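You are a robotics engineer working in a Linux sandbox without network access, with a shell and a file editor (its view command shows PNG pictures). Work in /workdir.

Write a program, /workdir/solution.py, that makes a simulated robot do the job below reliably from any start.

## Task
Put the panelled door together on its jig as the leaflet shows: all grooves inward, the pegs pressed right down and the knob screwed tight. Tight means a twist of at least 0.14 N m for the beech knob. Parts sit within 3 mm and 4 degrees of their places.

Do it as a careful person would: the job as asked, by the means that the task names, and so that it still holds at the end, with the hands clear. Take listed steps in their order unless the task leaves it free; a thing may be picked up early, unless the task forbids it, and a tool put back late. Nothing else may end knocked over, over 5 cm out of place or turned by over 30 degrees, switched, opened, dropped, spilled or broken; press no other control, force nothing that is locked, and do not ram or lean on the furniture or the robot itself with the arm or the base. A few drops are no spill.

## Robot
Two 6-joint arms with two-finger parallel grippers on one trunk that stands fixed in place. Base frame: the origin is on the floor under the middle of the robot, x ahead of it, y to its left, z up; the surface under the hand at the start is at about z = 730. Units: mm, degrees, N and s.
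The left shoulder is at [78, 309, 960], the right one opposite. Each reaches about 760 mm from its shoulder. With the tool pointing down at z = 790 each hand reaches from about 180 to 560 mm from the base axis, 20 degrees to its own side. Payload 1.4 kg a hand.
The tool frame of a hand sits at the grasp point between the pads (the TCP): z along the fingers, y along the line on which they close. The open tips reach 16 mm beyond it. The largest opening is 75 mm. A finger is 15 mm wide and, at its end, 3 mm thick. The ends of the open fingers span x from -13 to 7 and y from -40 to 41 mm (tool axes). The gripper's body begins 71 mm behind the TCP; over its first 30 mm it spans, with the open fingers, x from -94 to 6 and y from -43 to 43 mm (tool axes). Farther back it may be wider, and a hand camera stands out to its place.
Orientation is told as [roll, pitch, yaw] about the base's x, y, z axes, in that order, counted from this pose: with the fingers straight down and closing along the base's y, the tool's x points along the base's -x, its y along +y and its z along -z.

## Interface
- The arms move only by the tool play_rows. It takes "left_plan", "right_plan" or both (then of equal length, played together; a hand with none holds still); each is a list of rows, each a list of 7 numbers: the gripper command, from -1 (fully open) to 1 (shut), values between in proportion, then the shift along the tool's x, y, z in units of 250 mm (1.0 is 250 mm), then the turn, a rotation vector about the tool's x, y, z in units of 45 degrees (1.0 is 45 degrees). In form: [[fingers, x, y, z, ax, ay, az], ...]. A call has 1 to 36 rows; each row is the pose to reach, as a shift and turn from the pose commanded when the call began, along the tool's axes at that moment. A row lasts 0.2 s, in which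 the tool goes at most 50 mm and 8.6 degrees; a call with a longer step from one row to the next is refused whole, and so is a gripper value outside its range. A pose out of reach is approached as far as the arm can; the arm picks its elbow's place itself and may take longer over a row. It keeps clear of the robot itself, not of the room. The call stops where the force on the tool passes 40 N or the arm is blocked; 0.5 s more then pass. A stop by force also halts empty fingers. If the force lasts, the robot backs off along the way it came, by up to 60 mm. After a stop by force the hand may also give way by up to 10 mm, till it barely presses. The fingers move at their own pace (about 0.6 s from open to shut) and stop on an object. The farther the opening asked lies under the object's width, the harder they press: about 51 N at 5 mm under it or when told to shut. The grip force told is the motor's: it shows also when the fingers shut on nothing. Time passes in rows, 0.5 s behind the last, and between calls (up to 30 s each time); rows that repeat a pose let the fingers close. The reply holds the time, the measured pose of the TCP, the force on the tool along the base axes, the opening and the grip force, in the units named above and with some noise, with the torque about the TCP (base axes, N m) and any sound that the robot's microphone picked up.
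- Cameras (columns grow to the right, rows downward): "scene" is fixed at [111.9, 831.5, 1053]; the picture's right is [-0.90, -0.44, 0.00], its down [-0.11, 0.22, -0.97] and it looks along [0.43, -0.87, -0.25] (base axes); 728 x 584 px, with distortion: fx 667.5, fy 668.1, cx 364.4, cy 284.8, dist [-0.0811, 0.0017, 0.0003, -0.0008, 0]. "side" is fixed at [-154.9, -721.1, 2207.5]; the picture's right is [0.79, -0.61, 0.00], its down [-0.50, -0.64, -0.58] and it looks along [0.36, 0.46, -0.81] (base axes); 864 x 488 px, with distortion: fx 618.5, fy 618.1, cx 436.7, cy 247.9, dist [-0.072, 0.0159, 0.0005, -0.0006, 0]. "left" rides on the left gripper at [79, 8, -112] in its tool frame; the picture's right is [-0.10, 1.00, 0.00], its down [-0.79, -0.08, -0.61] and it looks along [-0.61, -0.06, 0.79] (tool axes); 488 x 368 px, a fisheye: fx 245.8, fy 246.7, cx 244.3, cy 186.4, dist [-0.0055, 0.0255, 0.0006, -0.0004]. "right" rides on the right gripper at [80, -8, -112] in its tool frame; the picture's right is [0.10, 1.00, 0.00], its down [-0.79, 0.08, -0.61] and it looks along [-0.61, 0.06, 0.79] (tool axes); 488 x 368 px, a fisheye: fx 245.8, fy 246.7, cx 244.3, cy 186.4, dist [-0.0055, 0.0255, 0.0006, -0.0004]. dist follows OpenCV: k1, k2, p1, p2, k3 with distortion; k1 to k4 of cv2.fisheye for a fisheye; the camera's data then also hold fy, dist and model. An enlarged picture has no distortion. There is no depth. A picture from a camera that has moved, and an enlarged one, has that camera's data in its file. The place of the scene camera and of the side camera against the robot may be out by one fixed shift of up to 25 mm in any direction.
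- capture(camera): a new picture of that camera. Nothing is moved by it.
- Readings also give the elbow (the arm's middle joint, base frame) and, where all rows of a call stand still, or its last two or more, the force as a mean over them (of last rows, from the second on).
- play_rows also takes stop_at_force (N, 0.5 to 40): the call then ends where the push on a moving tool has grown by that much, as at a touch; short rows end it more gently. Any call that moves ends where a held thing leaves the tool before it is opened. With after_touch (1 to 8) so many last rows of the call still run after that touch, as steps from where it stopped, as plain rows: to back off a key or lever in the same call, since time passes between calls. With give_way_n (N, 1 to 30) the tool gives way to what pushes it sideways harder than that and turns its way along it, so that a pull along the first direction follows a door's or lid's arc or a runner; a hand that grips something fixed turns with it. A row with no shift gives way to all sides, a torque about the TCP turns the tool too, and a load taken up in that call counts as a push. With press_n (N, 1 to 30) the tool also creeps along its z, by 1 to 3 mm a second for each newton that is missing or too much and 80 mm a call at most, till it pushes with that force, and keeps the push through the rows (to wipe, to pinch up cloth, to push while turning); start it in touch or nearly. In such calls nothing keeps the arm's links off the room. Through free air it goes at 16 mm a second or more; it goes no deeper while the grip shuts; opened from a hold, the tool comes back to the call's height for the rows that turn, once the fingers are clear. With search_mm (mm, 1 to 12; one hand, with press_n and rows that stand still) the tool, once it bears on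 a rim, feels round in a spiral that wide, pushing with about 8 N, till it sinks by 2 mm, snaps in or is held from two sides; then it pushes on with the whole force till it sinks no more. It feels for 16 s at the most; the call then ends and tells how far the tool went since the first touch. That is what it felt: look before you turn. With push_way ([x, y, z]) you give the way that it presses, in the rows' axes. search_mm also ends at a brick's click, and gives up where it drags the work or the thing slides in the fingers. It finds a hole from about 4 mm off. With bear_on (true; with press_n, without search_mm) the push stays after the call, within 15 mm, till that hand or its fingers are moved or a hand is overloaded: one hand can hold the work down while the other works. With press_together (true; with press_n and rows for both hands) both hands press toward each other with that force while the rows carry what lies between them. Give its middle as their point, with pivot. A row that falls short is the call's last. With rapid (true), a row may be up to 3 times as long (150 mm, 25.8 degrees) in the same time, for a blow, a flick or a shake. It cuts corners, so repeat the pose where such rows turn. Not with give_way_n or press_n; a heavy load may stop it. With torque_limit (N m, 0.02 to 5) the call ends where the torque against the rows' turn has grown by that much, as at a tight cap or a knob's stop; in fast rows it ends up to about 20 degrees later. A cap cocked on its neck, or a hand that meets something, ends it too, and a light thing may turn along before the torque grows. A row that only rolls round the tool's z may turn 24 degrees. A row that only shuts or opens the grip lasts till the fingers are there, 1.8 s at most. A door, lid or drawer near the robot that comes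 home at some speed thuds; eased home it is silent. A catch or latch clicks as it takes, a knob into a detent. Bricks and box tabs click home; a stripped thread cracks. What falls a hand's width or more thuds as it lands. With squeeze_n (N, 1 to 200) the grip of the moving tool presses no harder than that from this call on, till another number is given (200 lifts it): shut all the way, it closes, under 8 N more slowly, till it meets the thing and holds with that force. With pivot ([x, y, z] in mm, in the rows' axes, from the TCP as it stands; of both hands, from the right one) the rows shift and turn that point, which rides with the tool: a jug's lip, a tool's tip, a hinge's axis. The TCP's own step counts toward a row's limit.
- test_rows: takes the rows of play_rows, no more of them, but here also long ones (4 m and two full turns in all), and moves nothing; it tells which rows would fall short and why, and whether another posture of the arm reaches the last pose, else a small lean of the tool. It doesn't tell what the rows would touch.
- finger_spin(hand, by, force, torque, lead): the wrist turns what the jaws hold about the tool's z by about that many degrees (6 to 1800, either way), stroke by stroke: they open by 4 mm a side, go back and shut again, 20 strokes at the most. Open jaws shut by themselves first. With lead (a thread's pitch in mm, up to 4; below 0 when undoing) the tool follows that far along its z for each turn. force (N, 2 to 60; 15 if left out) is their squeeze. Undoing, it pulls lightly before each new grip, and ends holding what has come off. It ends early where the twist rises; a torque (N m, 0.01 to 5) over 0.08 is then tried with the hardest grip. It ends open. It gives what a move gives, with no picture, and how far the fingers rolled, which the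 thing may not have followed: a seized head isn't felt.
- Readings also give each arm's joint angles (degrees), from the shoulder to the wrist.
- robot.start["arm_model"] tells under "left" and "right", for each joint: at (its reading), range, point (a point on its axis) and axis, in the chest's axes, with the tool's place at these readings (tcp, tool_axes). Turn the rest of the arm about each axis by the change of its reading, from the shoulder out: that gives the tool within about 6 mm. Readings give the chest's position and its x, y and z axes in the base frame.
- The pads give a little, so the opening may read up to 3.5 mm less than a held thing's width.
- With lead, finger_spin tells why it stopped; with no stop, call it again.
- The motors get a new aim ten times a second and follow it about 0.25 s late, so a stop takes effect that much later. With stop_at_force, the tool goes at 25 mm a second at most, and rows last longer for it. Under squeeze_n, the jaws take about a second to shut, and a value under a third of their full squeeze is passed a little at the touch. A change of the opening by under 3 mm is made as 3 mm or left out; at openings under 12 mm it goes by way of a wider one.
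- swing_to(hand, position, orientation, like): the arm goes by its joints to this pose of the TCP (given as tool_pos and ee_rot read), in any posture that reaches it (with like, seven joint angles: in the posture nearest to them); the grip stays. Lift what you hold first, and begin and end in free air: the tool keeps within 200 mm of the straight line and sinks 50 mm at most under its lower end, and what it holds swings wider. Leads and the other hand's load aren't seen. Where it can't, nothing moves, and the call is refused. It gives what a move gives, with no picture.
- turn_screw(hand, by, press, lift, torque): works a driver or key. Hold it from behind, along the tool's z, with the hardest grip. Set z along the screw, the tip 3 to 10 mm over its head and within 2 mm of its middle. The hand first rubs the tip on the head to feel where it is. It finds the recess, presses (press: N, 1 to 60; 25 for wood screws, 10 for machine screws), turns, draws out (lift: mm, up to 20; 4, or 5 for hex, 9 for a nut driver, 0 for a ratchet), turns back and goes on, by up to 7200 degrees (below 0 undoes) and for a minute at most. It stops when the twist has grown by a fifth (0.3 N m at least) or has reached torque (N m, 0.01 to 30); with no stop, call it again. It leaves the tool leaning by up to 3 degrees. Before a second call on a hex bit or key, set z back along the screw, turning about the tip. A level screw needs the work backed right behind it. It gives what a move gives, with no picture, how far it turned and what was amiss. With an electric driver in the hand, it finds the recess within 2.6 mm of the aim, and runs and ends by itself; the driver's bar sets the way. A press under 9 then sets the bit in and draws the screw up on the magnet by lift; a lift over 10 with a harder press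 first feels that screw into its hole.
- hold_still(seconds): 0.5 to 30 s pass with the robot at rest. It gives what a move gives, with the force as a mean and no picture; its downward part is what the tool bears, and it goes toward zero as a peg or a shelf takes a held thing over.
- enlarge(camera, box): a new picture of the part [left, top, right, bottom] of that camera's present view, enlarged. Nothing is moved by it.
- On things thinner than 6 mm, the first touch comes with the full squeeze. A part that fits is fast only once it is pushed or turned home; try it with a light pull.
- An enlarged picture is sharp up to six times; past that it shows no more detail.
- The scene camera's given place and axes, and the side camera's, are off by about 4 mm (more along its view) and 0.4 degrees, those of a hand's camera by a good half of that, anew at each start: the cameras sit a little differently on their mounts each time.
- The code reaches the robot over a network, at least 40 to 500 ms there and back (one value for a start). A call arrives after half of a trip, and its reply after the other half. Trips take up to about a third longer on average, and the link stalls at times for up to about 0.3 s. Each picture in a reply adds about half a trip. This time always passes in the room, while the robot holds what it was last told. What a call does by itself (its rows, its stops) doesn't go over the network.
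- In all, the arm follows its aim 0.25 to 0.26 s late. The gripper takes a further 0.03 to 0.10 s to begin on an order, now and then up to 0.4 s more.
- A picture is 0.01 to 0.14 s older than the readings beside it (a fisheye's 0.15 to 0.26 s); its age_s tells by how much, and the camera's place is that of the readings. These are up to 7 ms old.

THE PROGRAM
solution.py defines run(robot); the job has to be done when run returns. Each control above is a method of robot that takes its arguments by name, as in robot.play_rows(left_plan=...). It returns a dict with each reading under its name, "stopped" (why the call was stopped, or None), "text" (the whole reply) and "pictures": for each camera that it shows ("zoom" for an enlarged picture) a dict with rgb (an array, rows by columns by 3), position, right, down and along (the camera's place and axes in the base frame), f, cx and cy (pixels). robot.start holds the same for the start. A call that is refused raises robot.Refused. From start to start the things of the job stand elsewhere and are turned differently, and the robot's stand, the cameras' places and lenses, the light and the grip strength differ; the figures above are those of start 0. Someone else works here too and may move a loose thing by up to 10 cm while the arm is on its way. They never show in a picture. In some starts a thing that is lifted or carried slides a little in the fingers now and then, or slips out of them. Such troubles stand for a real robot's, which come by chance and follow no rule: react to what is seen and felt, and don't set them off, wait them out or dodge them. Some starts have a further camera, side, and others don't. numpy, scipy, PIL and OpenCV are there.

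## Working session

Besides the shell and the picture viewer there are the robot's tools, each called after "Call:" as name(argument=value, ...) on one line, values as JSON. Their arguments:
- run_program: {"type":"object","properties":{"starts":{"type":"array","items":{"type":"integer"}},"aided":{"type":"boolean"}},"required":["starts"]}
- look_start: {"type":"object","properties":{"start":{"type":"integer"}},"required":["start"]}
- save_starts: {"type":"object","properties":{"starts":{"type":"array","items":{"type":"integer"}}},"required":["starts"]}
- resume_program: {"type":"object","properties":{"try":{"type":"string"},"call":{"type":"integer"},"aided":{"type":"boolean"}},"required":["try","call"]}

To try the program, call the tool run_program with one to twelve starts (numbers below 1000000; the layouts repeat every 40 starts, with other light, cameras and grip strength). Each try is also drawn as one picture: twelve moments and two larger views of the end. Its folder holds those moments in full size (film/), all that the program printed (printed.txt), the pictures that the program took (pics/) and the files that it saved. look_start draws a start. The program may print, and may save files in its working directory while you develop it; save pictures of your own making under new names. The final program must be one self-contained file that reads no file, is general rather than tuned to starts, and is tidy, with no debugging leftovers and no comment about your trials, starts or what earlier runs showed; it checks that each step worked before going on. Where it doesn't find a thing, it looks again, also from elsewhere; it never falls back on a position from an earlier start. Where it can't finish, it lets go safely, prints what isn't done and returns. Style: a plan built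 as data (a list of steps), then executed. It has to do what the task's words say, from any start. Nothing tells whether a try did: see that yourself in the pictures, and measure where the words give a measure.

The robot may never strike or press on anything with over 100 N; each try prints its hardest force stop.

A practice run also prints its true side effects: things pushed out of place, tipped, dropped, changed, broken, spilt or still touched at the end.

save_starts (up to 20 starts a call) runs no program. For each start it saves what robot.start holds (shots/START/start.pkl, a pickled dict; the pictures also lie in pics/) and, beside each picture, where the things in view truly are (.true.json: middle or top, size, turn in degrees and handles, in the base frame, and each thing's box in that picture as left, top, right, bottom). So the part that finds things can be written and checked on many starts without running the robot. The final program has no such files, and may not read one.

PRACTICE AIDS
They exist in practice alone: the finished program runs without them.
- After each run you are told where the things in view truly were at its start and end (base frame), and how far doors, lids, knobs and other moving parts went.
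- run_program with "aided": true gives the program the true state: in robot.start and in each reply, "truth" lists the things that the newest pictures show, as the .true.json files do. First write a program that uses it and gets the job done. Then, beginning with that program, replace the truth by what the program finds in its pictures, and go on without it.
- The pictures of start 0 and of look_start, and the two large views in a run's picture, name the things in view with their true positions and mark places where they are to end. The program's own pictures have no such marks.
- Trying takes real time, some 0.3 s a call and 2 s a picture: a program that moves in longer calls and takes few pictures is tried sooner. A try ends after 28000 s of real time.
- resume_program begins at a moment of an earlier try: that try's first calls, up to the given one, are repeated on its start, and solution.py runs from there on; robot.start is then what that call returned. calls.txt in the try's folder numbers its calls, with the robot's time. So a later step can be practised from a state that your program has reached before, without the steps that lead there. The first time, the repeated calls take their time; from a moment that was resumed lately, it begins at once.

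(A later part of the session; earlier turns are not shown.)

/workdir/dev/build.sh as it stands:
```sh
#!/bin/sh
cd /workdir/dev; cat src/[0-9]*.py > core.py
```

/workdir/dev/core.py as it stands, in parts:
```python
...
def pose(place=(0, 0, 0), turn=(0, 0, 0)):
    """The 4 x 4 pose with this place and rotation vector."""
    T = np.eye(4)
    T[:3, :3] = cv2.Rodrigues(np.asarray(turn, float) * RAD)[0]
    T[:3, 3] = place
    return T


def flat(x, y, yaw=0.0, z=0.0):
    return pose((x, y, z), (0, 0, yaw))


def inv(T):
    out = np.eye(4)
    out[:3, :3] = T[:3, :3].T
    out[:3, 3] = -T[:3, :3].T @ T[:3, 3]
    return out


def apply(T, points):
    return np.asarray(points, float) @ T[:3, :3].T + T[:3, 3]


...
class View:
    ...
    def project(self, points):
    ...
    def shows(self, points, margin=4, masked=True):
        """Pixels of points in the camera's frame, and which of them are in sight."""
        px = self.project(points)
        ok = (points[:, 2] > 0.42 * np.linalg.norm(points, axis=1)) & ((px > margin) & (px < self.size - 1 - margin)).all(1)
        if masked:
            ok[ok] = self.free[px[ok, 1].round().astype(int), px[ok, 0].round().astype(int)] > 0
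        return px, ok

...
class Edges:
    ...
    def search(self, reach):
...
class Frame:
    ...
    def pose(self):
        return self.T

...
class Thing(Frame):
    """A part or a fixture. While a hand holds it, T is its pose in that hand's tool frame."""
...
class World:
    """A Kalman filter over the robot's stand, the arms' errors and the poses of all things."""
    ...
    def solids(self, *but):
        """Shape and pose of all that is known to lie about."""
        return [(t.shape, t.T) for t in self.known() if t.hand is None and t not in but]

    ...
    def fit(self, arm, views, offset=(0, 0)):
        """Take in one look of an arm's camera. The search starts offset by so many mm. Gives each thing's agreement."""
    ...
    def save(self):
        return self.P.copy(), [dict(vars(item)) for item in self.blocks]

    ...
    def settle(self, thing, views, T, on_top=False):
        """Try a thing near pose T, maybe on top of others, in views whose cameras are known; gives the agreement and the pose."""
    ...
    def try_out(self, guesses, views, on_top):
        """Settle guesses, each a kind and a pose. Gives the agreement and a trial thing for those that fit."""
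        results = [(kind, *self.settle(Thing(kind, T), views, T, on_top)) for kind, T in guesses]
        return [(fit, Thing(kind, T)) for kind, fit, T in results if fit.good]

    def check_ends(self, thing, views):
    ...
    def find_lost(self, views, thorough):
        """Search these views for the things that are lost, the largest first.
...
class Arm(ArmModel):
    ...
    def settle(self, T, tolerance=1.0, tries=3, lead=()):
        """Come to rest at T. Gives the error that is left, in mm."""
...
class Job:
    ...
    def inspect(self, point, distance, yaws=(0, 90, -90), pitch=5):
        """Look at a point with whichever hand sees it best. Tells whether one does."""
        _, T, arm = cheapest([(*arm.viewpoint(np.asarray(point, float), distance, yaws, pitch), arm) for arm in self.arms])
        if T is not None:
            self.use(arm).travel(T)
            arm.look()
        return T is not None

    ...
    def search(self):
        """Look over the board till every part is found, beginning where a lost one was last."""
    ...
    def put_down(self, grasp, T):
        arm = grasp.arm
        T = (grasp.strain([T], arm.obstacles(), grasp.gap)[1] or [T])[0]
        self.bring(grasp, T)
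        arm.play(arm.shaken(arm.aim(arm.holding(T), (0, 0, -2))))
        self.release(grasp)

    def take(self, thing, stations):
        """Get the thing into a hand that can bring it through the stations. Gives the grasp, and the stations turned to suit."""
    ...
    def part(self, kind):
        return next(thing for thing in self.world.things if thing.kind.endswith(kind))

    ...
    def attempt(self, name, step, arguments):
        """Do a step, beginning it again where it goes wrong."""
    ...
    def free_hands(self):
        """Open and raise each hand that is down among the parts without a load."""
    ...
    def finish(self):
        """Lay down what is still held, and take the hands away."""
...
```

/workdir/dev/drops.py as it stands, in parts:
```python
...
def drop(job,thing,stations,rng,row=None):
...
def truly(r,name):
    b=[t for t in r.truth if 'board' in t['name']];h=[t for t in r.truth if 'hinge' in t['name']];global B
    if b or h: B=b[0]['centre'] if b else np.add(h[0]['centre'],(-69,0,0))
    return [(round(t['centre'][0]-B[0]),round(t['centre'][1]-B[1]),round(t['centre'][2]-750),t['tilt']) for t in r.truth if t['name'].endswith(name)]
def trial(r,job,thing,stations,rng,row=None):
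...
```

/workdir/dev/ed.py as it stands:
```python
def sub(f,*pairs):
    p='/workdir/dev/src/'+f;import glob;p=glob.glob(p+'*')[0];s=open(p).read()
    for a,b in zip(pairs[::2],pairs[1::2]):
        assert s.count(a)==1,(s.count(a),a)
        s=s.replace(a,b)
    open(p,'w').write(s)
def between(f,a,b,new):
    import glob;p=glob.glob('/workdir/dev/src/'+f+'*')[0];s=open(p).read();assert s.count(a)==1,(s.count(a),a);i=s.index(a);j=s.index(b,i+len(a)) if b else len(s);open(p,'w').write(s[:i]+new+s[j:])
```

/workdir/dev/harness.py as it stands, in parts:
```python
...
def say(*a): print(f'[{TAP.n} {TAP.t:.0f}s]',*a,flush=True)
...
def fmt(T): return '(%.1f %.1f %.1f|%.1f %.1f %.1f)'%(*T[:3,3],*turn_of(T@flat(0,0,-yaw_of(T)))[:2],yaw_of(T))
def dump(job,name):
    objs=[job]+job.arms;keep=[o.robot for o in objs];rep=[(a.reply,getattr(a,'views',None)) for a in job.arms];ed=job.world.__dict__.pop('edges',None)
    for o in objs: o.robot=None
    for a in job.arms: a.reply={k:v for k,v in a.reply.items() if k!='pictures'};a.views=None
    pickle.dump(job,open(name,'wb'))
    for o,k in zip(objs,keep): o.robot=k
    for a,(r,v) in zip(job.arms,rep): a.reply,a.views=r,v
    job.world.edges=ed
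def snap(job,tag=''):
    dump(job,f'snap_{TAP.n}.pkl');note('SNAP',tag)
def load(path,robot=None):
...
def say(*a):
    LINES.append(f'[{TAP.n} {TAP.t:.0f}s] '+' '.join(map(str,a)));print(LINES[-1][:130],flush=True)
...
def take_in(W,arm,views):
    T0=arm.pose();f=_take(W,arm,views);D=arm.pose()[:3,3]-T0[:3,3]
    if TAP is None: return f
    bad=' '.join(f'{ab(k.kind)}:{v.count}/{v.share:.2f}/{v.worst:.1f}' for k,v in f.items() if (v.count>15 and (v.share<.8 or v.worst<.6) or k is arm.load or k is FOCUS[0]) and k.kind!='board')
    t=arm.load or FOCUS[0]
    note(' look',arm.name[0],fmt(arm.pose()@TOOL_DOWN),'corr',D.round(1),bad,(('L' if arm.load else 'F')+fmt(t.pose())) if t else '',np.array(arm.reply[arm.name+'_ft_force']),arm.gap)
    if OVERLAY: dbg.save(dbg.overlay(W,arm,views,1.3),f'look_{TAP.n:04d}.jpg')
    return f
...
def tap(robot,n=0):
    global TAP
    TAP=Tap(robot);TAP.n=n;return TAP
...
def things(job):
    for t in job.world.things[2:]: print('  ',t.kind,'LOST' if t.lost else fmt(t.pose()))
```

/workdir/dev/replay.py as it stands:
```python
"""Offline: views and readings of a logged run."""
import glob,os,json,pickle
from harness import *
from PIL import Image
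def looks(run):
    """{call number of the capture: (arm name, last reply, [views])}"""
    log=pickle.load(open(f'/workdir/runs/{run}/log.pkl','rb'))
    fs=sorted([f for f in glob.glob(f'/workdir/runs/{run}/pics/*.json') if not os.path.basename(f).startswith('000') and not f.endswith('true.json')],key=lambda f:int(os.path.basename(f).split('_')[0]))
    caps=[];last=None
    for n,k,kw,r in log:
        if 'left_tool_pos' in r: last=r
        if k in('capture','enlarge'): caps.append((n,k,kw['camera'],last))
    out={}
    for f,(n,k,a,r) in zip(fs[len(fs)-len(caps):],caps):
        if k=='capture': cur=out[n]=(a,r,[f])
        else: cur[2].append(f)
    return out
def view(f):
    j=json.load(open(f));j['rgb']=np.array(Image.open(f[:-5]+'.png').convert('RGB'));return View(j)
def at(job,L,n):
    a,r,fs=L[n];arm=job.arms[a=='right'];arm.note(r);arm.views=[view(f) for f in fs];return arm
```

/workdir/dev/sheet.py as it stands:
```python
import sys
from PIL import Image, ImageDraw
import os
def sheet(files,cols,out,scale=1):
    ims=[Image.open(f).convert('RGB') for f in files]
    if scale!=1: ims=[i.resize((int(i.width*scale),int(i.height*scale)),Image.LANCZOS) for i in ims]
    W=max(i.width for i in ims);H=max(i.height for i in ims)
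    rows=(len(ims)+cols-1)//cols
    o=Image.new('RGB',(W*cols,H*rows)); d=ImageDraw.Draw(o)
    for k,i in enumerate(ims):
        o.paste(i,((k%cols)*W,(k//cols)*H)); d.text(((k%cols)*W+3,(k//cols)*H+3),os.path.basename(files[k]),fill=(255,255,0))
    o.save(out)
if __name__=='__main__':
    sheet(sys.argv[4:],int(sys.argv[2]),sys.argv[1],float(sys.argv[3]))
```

```bash
cd /workdir; cat > /tmp/d1.py <<'E'
import sys;sys.path.insert(0,'/workdir/dev')
from replay import *
import harness;harness.TAP=None
for run in sys.argv[1:]:
  L=looks(run);job=load(f'/workdir/runs/{run}/snap_6.pkl');W=job.world;views=[]
  fa=World.found_as
  def f(s,t,trial): 
    print('   found',t.kind,fmt(trial.T),sys._getframe(1).f_code.co_name) if 'long p' in t.kind else 0;fa(s,t,trial)
  World.found_as=f
  for n in [n for n in sorted(L) if 6<n<21][:4]:
    arm=at(job,L,n);W.take_in(arm,arm.views);views+=arm.views
    lost=[t for t in W.things if t.lost]
    W.find_lost(views[-2:],len(views)>(1 if len(lost)<3 else 4))
    print(run,n,[(fmt(t.T) if not t.lost else 'lost') for t in W.things if t.kind=='long panel'])
  World.found_as=fa
E
OMP_NUM_THREADS=1 python3 /tmp/d1.py 067_start379 067_start377
```

```text
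067_start379 11 ['lost', 'lost']
067_start379 13 ['lost', 'lost']
   found long panel (40.9 -284.4 0.0|0.0 0.0 90.2) find_lost
   found long panel (40.9 -284.4 0.0|0.0 0.0 90.1) find_lost
067_start379 16 ['(40.9 -284.4 0.0|0.0 0.0 90.2)', '(40.9 -284.4 0.0|0.0 0.0 90.1)']
067_start379 19 ['(41.1 -285.5 0.0|0.0 0.0 90.9)', '(41.8 -284.6 0.0|0.0 0.0 90.0)']
067_start377 11 ['lost', 'lost']
067_start377 13 ['lost', 'lost']
   found long panel (40.7 -284.3 0.0|0.0 0.0 90.4) find_lost
   found long panel (41.0 -284.4 0.0|0.0 0.0 90.2) find_lost
067_start377 16 ['(40.7 -284.3 0.0|0.0 0.0 90.4)', '(41.0 -284.4 0.0|0.0 0.0 90.2)']
067_start377 19 ['(41.0 -285.9 0.0|0.0 0.0 89.2)', '(42.1 -284.6 0.0|0.0 0.0 89.9)']
```

```bash
cd /workdir; python3 - <<'E'
import sys;sys.path.insert(0,'/workdir/dev')
from ed import *
sub('4','''        """Settle guesses, each a kind and a pose. Gives the agreement and a trial thing for those that fit."""
        results = [(kind, *self.settle(Thing(kind, T), views, T, on_top)) for kind, T in guesses]
        return [(fit, Thing(kind, T)) for kind, fit, T in results if fit.good]
''','''        """Settle guesses, each a kind and a pose. Gives the agreement and a trial thing for those that fit and are no known part."""
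        results = [(kind, *self.settle(Thing(kind, T), views, T, on_top)) for kind, T in guesses]
        taken = [U[:3, 3] for _, U in self.solids(self.board, self.jig)]
        return [(fit, Thing(kind, T)) for kind, fit, T in results if fit.good and all(math.dist(T[:3, 3], place) > 7 for place in taken)]
''')
E
sh dev/build.sh; OMP_NUM_THREADS=1 python3 /tmp/d1.py 067_start379 067_start377 | grep -v "'lost', 'lost'"; python3 dev/sheet.py /tmp/v.png 2 1 runs/067_start379/look_00{16,19}.jpg
```

```text
   found long panel (40.9 -284.4 0.0|0.0 0.0 90.2) find_lost
067_start379 16 ['(40.9 -284.4 0.0|0.0 0.0 90.2)', 'lost']
   found long panel (127.4 -284.5 0.0|0.0 0.0 90.2) find_lost
067_start379 19 ['(41.7 -285.1 0.0|0.0 0.0 90.2)', '(127.4 -284.5 0.0|0.0 0.0 90.2)']
   found long panel (40.7 -284.3 0.0|0.0 0.0 90.4) find_lost
067_start377 16 ['(40.7 -284.3 0.0|0.0 0.0 90.4)', 'lost']
   found long panel (127.9 -285.4 0.0|0.0 0.0 90.1) find_lost
067_start377 19 ['(41.9 -284.9 0.0|0.0 0.0 89.8)', '(127.9 -285.4 0.0|0.0 0.0 90.1)']
```

View /tmp/v.png

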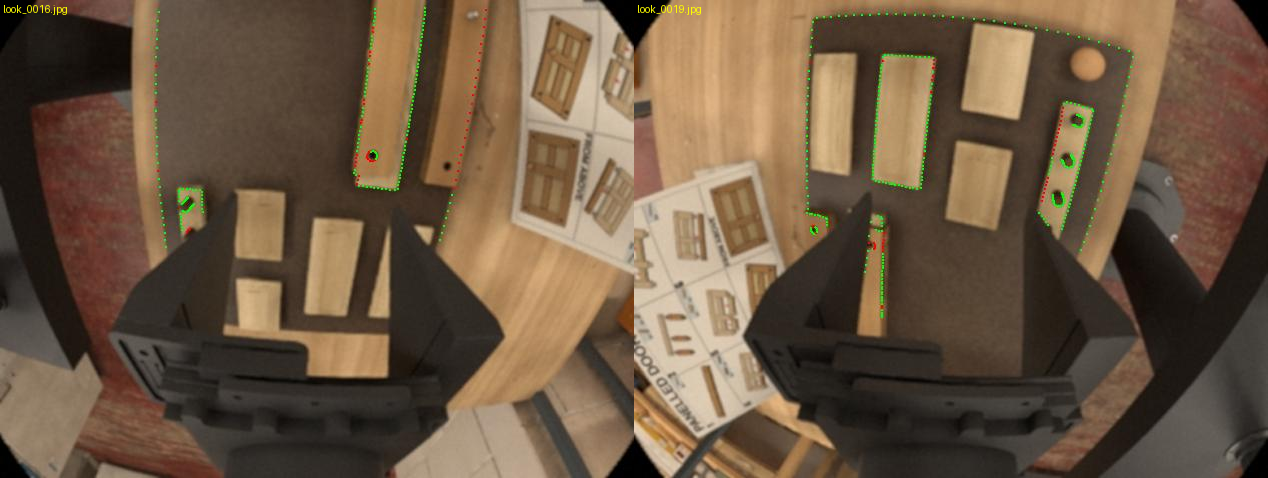

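```bash
cd /workdir; cat > /tmp/k1.py <<'E'
import sys;sys.path.insert(0,'/workdir/dev')
from replay import *
import harness,re;harness.TAP=None
tiles=[]
for run in sorted(os.path.basename(d) for d in glob.glob('/workdir/runs/067_*')):
    n0=int(re.search(r' 18@(\d+)',open(f'/workdir/runs/{run}/printed.txt').read())[1])
    L=looks(run);job=load(f'/workdir/runs/{run}/snap_{n0}.pkl');W=job.world;k=job.part('knob');c=0
    for n in [n for n in sorted(L) if n>n0]:
        arm=at(job,L,n);W.take_in(arm,arm.views);v=arm.views[0]
        px,ok=v.shows(apply(inv(v.camera)@k.T,[(0,0,20)]),30)
        if ok[0] and c<2:
            c+=1;x,y=px[0].astype(int);tiles.append(Image.fromarray(v.rgb).crop((x-40,y-40,x+40,y+40)).resize((200,200),Image.BICUBIC))
o=Image.new('RGB',(1400,200*((len(tiles)+6)//7)))
for i,t in enumerate(tiles): o.paste(t,(200*(i%7),200*(i//7)))
o.save('/tmp/v.png')
E
OMP_NUM_THREADS=1 python3 /tmp/k1.py
```

```text
(no output)
```

View /tmp/v.png

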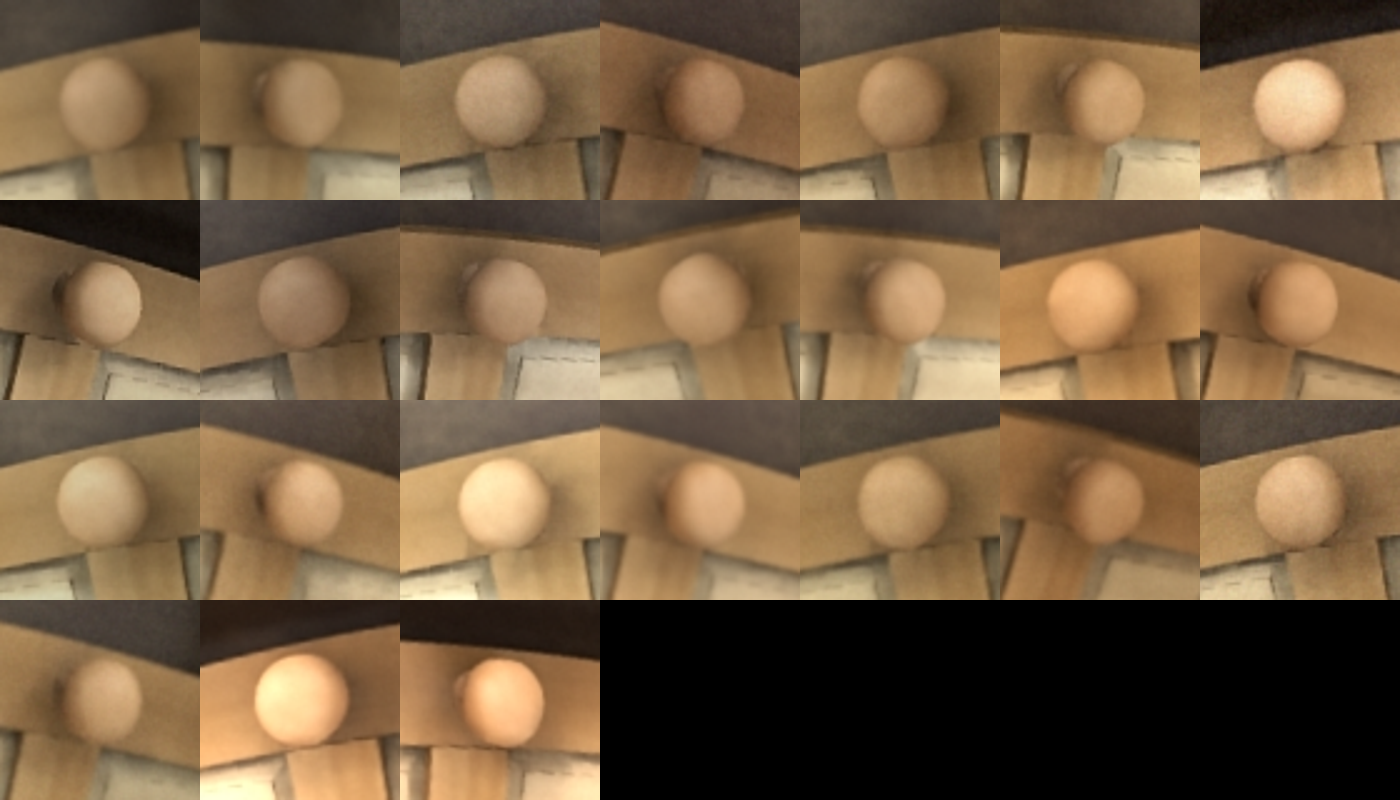

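```bash
cd /workdir; cat > /tmp/k2.py <<'E'
import sys;sys.path.insert(0,'/workdir/dev')
from replay import *
import harness,re;harness.TAP=None
data=[]
for run in sorted(os.path.basename(d) for d in glob.glob('/workdir/runs/067_*')+glob.glob('/workdir/runs/065_*')):
    m=re.search(r' 18@(\d+)',open(f'/workdir/runs/{run}/printed.txt').read())
    if not m: continue
    n0=int(m[1]);L=looks(run);job=load(f'/workdir/runs/{run}/snap_{n0}.pkl');W=job.world;k=job.part('knob');c=0
    for n in [n for n in sorted(L) if n>n0]:
        arm=at(job,L,n);W.take_in(arm,arm.views);v=arm.views[0]
        px,ok=v.shows(apply(inv(v.camera)@k.T,[(0,0,20)]),30)
        if ok[0] and c<2:
            c+=1;data.append((run,n,v,k.T,pickle.dumps([(t.kind,t.T) for t in W.things]),W.base.T))
pickle.dump(data,open('/tmp/knobviews.pkl','wb'));print(len(data))
E
OMP_NUM_THREADS=1 python3 /tmp/k2.py; cat > /tmp/k3.py <<'E'
import sys;sys.path.insert(0,'/workdir/dev')
from replay import *
data=pickle.load(open('/tmp/knobviews.pkl','rb'))
rows=[]
for run,n,v,T,_,_ in data[0:46:7]:
    px=v.project(apply(inv(v.camera)@T,[(0,0,20)]))[0].astype(int);x,y=px
    r,g,b=cv2.split(np.log(cv2.GaussianBlur(v.rgb.astype(np.float32)+8,(0,0),0.9)))
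    col=[]
    for c in (None,r-g,r+b-2*g,r+0.4*b-1.4*g):
        if c is None: t=v.rgb[max(0,y-45):y+45,x-45:x+45]
        else:
            t=c[max(0,y-45):y+45,x-45:x+45];m=np.median(c[y-8:y+8,x-8:x+8]);t=np.dstack([((t-m)*800+190).clip(0,255).astype(np.uint8)]*3)
        col.append(cv2.resize(t,(180,180),interpolation=cv2.INTER_CUBIC))
    rows.append(np.vstack(col))
Image.fromarray(np.hstack(rows)).save('/tmp/v.png')
E
python3 /tmp/k3.py
```

```text
46
```

View /tmp/v.png

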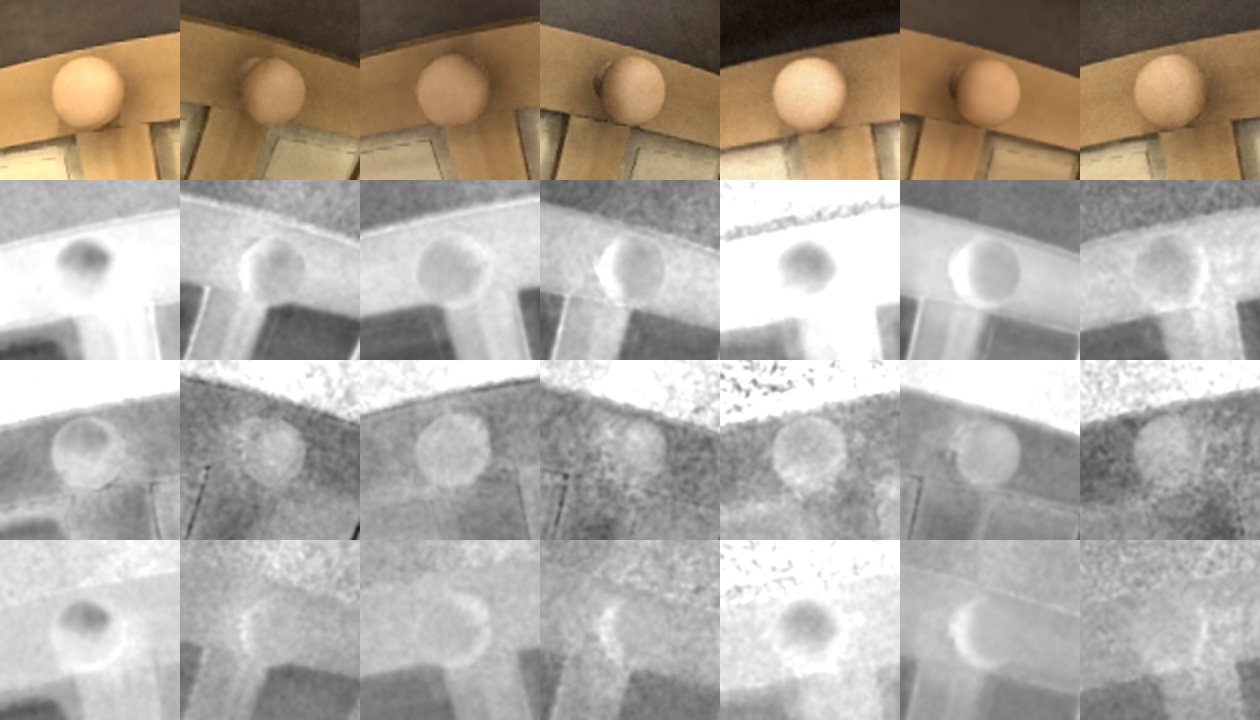

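```bash
cd /workdir; cat > solution.py <<'E'
import sys;sys.path.insert(0,'/workdir/dev')
from drops import *
import drops
def run(robot):
    r=tap(robot,489);job=load('/workdir/runs/067_start375/snap_489.pkl',r);rng=np.random.default_rng(6);core.TRIES=3;drops.B=(435,105)
    k=job.part('knob');home=k.T;st=[flat(-93,26,0,46),flat(-93,26,0,23)]
    try:
        for row in (7,9,11,13,15,17,19):
            drop(job,k,[flat(-93,-1,0,46)],rng,row);job.free_hands()
            for yaws in ((0,-45),(90,45)): job.inspect((*k.T[:2,3],10),230,yaws,-12)
            x,y,z,tilt=truly(r,'knob')[0];say('lies',x,y,z,tilt)
            if tilt>15: break
            job.world.put(k,flat(x,y,0,z-15),(.5,.5,.5,0,0,0));g=job.take(k,[home])[0];job.put_down(g,home)
    except Trouble as e: say('TROUBLE',e)
    finally: snap(job);finish()
E
```

```text
(no output)
```

Call:
resume_program(try="067_start375", call=489, aided=true)

```text
start 375: the program ran to its end; ended at 1453 s after 208 calls; force stops 0; side effects: none; picture: runs/068_start375/film.png
truly, at the start (base frame, mm): knob stile middle [582.0, 105.0, 766.0], turned -90.0 degrees; end rail middle [497.0, 327.0, 760.0], turned -90.0 degrees; end rail middle [497.0, 467.0, 760.0], turned -90.0 degrees; middle rail middle [497.0, 397.0, 760.0], turned -90.0 degrees; long muntin middle [359.0, 395.0, 760.0], turned -90.0 degrees; short muntin middle [297.0, 375.0, 760.0], turned -90.0 degrees; long panel middle [563.0, -180.0, 759.0], turned -90.0 degrees; short panel middle [387.0, -127.0, 759.0], turned -90.0 degrees; long panel middle [476.0, -180.0, 759.0], turned -90.0 degrees; short panel middle [387.0, -244.0, 759.0], turned -90.0 degrees; walnut peg middle [307.0, -100.0, 769.0], turned -90.0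 degrees; walnut peg middle [307.0, -138.0, 769.0], turned -90.0 degrees; walnut peg middle [307.0, -176.0, 769.0], turned -90.0 degrees; walnut peg middle [307.0, -214.0, 769.0], turned -90.0 degrees; beech knob middle [307.0, -267.0, 765.0], turned -90.0 degrees; door jig board middle [435.0, 105.0, 747.0], turned -90.0 degrees
truly, at the end (base frame, mm): knob stile middle [343.0, 105.0, 766.0], turned -90.0 degrees; end rail middle [423.0, -35.0, 760.0], turned -90.0 degrees; end rail middle [424.0, 245.0, 760.0], turned 90.0 degrees; middle rail middle [424.0, 131.0, 760.0], turned -90.0 degrees; long muntin middle [424.0, 49.0, 760.0], turned 90.0 degrees; short muntin middle [424.0, 187.0, 760.0], turned 90.0 degrees; long panel middle [385.0, 49.0, 759.0], turned 90.0 degrees; short panel middle [463.0, 187.0, 759.0], turned -90.0 degrees; long panel middle [462.0, 48.0, 759.0], turned -90.0 degrees; short panel middle [386.0, 187.0, 759.0], turned -90.0 degrees; walnut peg middle [346.0, 243.0, 770.0], turned -135.0 degrees; walnut peg middle [502.0, 242.0, 770.0], turned -75.0 degrees; walnut peg middle [346.0, -33.0, 770.0], turned -77.0 degrees; walnut peg middle [502.0, -34.0, 770.0], turned 30.0 degrees; beech knob middle [308.0, -268.0, 765.0], turned -151.0 degrees; door jig board middle [435.0, 105.0, 747.0], turned -90.0 degrees
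[497 1059s] dropped knob row 7 of 34 hand (-86.1 -331.1 66.3|-0.1 -0.1 43.9)
[502 1069s] lies -109 -358 15 0
[526 1115s] dropped knob row 9 of 34 hand (-72.4 -307.8 68.7|-0.2 0.0 56.6)
[531 1126s] lies -100 -346 15 0
[555 1170s] dropped knob row 11 of 34 hand (-57.9 -278.4 72.5|-0.1 -0.1 69.6)
[560 1181s] lies -80 -323 15 0
[584 1225s] dropped knob row 13 of 34 hand (-47.6 -243.0 74.6|-0.2 -0.2 83.8)
[589 1237s] lies -65 -294 15 0
[616 1290s] dropped knob row 15 of 34 hand (-41.8 -201.2 77.4|0.1 -0.1 98.3)
[621 1302s] lies -51 -261 15 0
[645 1348s] dropped knob row 17 of 34 hand (-40.9 -160.4 77.7|-0.2 -0.3 112.5)
[650 1360s] lies -44 -225 15 0
[674 1406s] dropped knob row 19 of 34 hand (-46.7 -119.3 77.8|-0.1 -0.1 126.2)
[679 1420s] lies -40 -187 15 0
real 1984 s
```

```bash
cd /workdir; cat > solution.py <<'E'
import sys;sys.path.insert(0,'/workdir/dev')
from drops import *
import drops
def run(robot):
    r=tap(robot,19);job=load('/workdir/runs/067_start373/snap_19.pkl',r);core.TRIES=4
    try:
        for kind,T in (('short panel',flat(-50,-150,93)),('long muntin',flat(-70,200,86)),('knob',flat(-100,-40))):
            t=job.part(kind);g,(U,)=job.take(t,[T]);job.put_down(g,U);say('staged',kind,fmt(t.T))
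        for p in PLAN[2:4]: job.attempt(*p)
        things(job)
    except Trouble as e: say('TROUBLE',e)
    finally: snap(job);job.finish();finish()
E
```

```text
(no output)
```

Call:
resume_program(try="067_start373", call=19)

```text
start 373: the program ran to its end; ended at 460 s after 156 calls; force stops 0; side effects: none; picture: runs/069_start373/film.png
truly, at the start (base frame, mm): knob stile middle [482.0, 5.0, 766.0], turned -90.0 degrees; end rail middle [397.0, 227.0, 760.0], turned -90.0 degrees; end rail middle [397.0, 367.0, 760.0], turned -90.0 degrees; middle rail middle [397.0, 297.0, 760.0], turned -90.0 degrees; long muntin middle [259.0, 295.0, 760.0], turned -90.0 degrees; short muntin middle [197.0, 275.0, 760.0], turned -90.0 degrees; long panel middle [463.0, -280.0, 759.0], turned -90.0 degrees; short panel middle [287.0, -227.0, 759.0], turned -90.0 degrees; long panel middle [376.0, -280.0, 759.0], turned -90.0 degrees; short panel middle [287.0, -344.0, 759.0], turned -90.0 degrees; walnut peg middle [207.0, -200.0, 769.0], turned -90.0 degrees; walnut peg middle [207.0, -238.0, 769.0], turned -90.0 degrees; walnut peg middle [207.0, -276.0, 769.0], turned -90.0 degrees; walnut peg middle [207.0, -314.0, 769.0], turned -90.0 degrees; beech knob middle [207.0, -367.0, 765.0], turned -90.0 degrees; door jig board middle [335.0, 5.0, 747.0], turned -90.0 degrees
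truly, at the end (base frame, mm): knob stile middle [482.0, 5.0, 766.0], turned -90.0 degrees; end rail middle [323.0, -134.0, 760.0], turned -90.0 degrees; end rail middle [397.0, 367.0, 760.0], turned -90.0 degrees; middle rail middle [323.0, 31.0, 760.0], turned -90.0 degrees; long muntin middle [264.0, 270.0, 760.0], turned 90.0 degrees; short muntin middle [197.0, 275.0, 760.0], turned -90.0 degrees; long panel middle [463.0, -280.0, 759.0], turned -90.0 degrees; short panel middle [284.0, -227.0, 759.0], turned -90.0 degrees; long panel middle [376.0, -280.0, 759.0], turned -90.0 degrees; short panel middle [287.0, -344.0, 759.0], turned -90.0 degrees; walnut peg middle [207.0, -200.0, 769.0], turned -90.0 degrees; walnut peg middle [207.0, -238.0, 769.0], turned -90.0 degrees; walnut peg middle [207.0, -276.0, 769.0], turned -90.0 degrees; walnut peg middle [207.0, -314.0, 769.0], turned -90.0 degrees; beech knob middle [224.0, -359.0, 765.0], turned -136.0 degrees
[36 117s] staged short panel (-50.9 -148.7 0.0|0.0 0.0 93.2)
[55 171s] staged long muntin (-71.2 201.2 0.0|0.0 0.0 -93.9)
[73 216s] staged knob (-100.9 -41.6 0.0|0.0 0.0 60.0)
   hinge stile (69.4 0.0 0.0|0.0 0.0 89.9)
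   knob stile (146.9 -0.1 -0.0|0.0 0.0 90.0)
   middle rail (-11.8 25.7 0.0|0.0 0.0 0.0)
   end rail (-11.5 -139.4 0.0|0.0 0.0 -0.4)
   end rail (62.0 362.3 0.0|0.0 0.0 0.0)
   long muntin (-71.2 265.4 0.0|0.0 0.0 -89.5)
   short muntin (-138.6 270.4 0.0|0.0 0.0 89.8)
   long panel (41.1 -285.1 0.0|0.0 0.0 90.1)
   long panel (128.0 -284.9 0.0|0.0 0.0 90.0)
   short panel (-51.3 -231.9 0.0|0.0 0.0 89.7)
   short panel (-48.0 -349.0 0.0|0.0 0.0 90.2)
   knob (-110.6 -364.0 0.0|0.0 0.0 -45.1)
   peg (-128.0 -204.9 2.0|0.0 0.0 -0.0)
   peg (-128.0 -243.2 2.0|0.0 0.0 -0.0)
   peg (-128.2 -281.3 2.0|0.0 0.0 0.0)
   peg (-128.2 -319.2 2.0|0.0 0.0 0.1)
real 520 s 2@73 3@147
```

```bash
cd /workdir; mkdir -p dev/bak/o && cp dev/src/*.py dev/bak/o/; sh dev/build.sh; cp dev/core.py solution.py; python3 dev/unused.py solution.py; python3 -c "import ast;ast.parse(open('solution.py').read())"; grep -n '^import\|^from\|^TRIES' solution.py; md5sum solution.py; ls runs | sed 's/.*start//' | sort -n | uniq | tail -3
```

```text
longest line 151 lines 2385
[]
8:import contextlib
9:import functools
10:import itertools
11:import math
13:import cv2
14:import numpy as np
15:from scipy.optimize import linprog
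1700:TRIES = 8
2389a82096fd25052a845e8a72bd586a  solution.py
379
380
381
```

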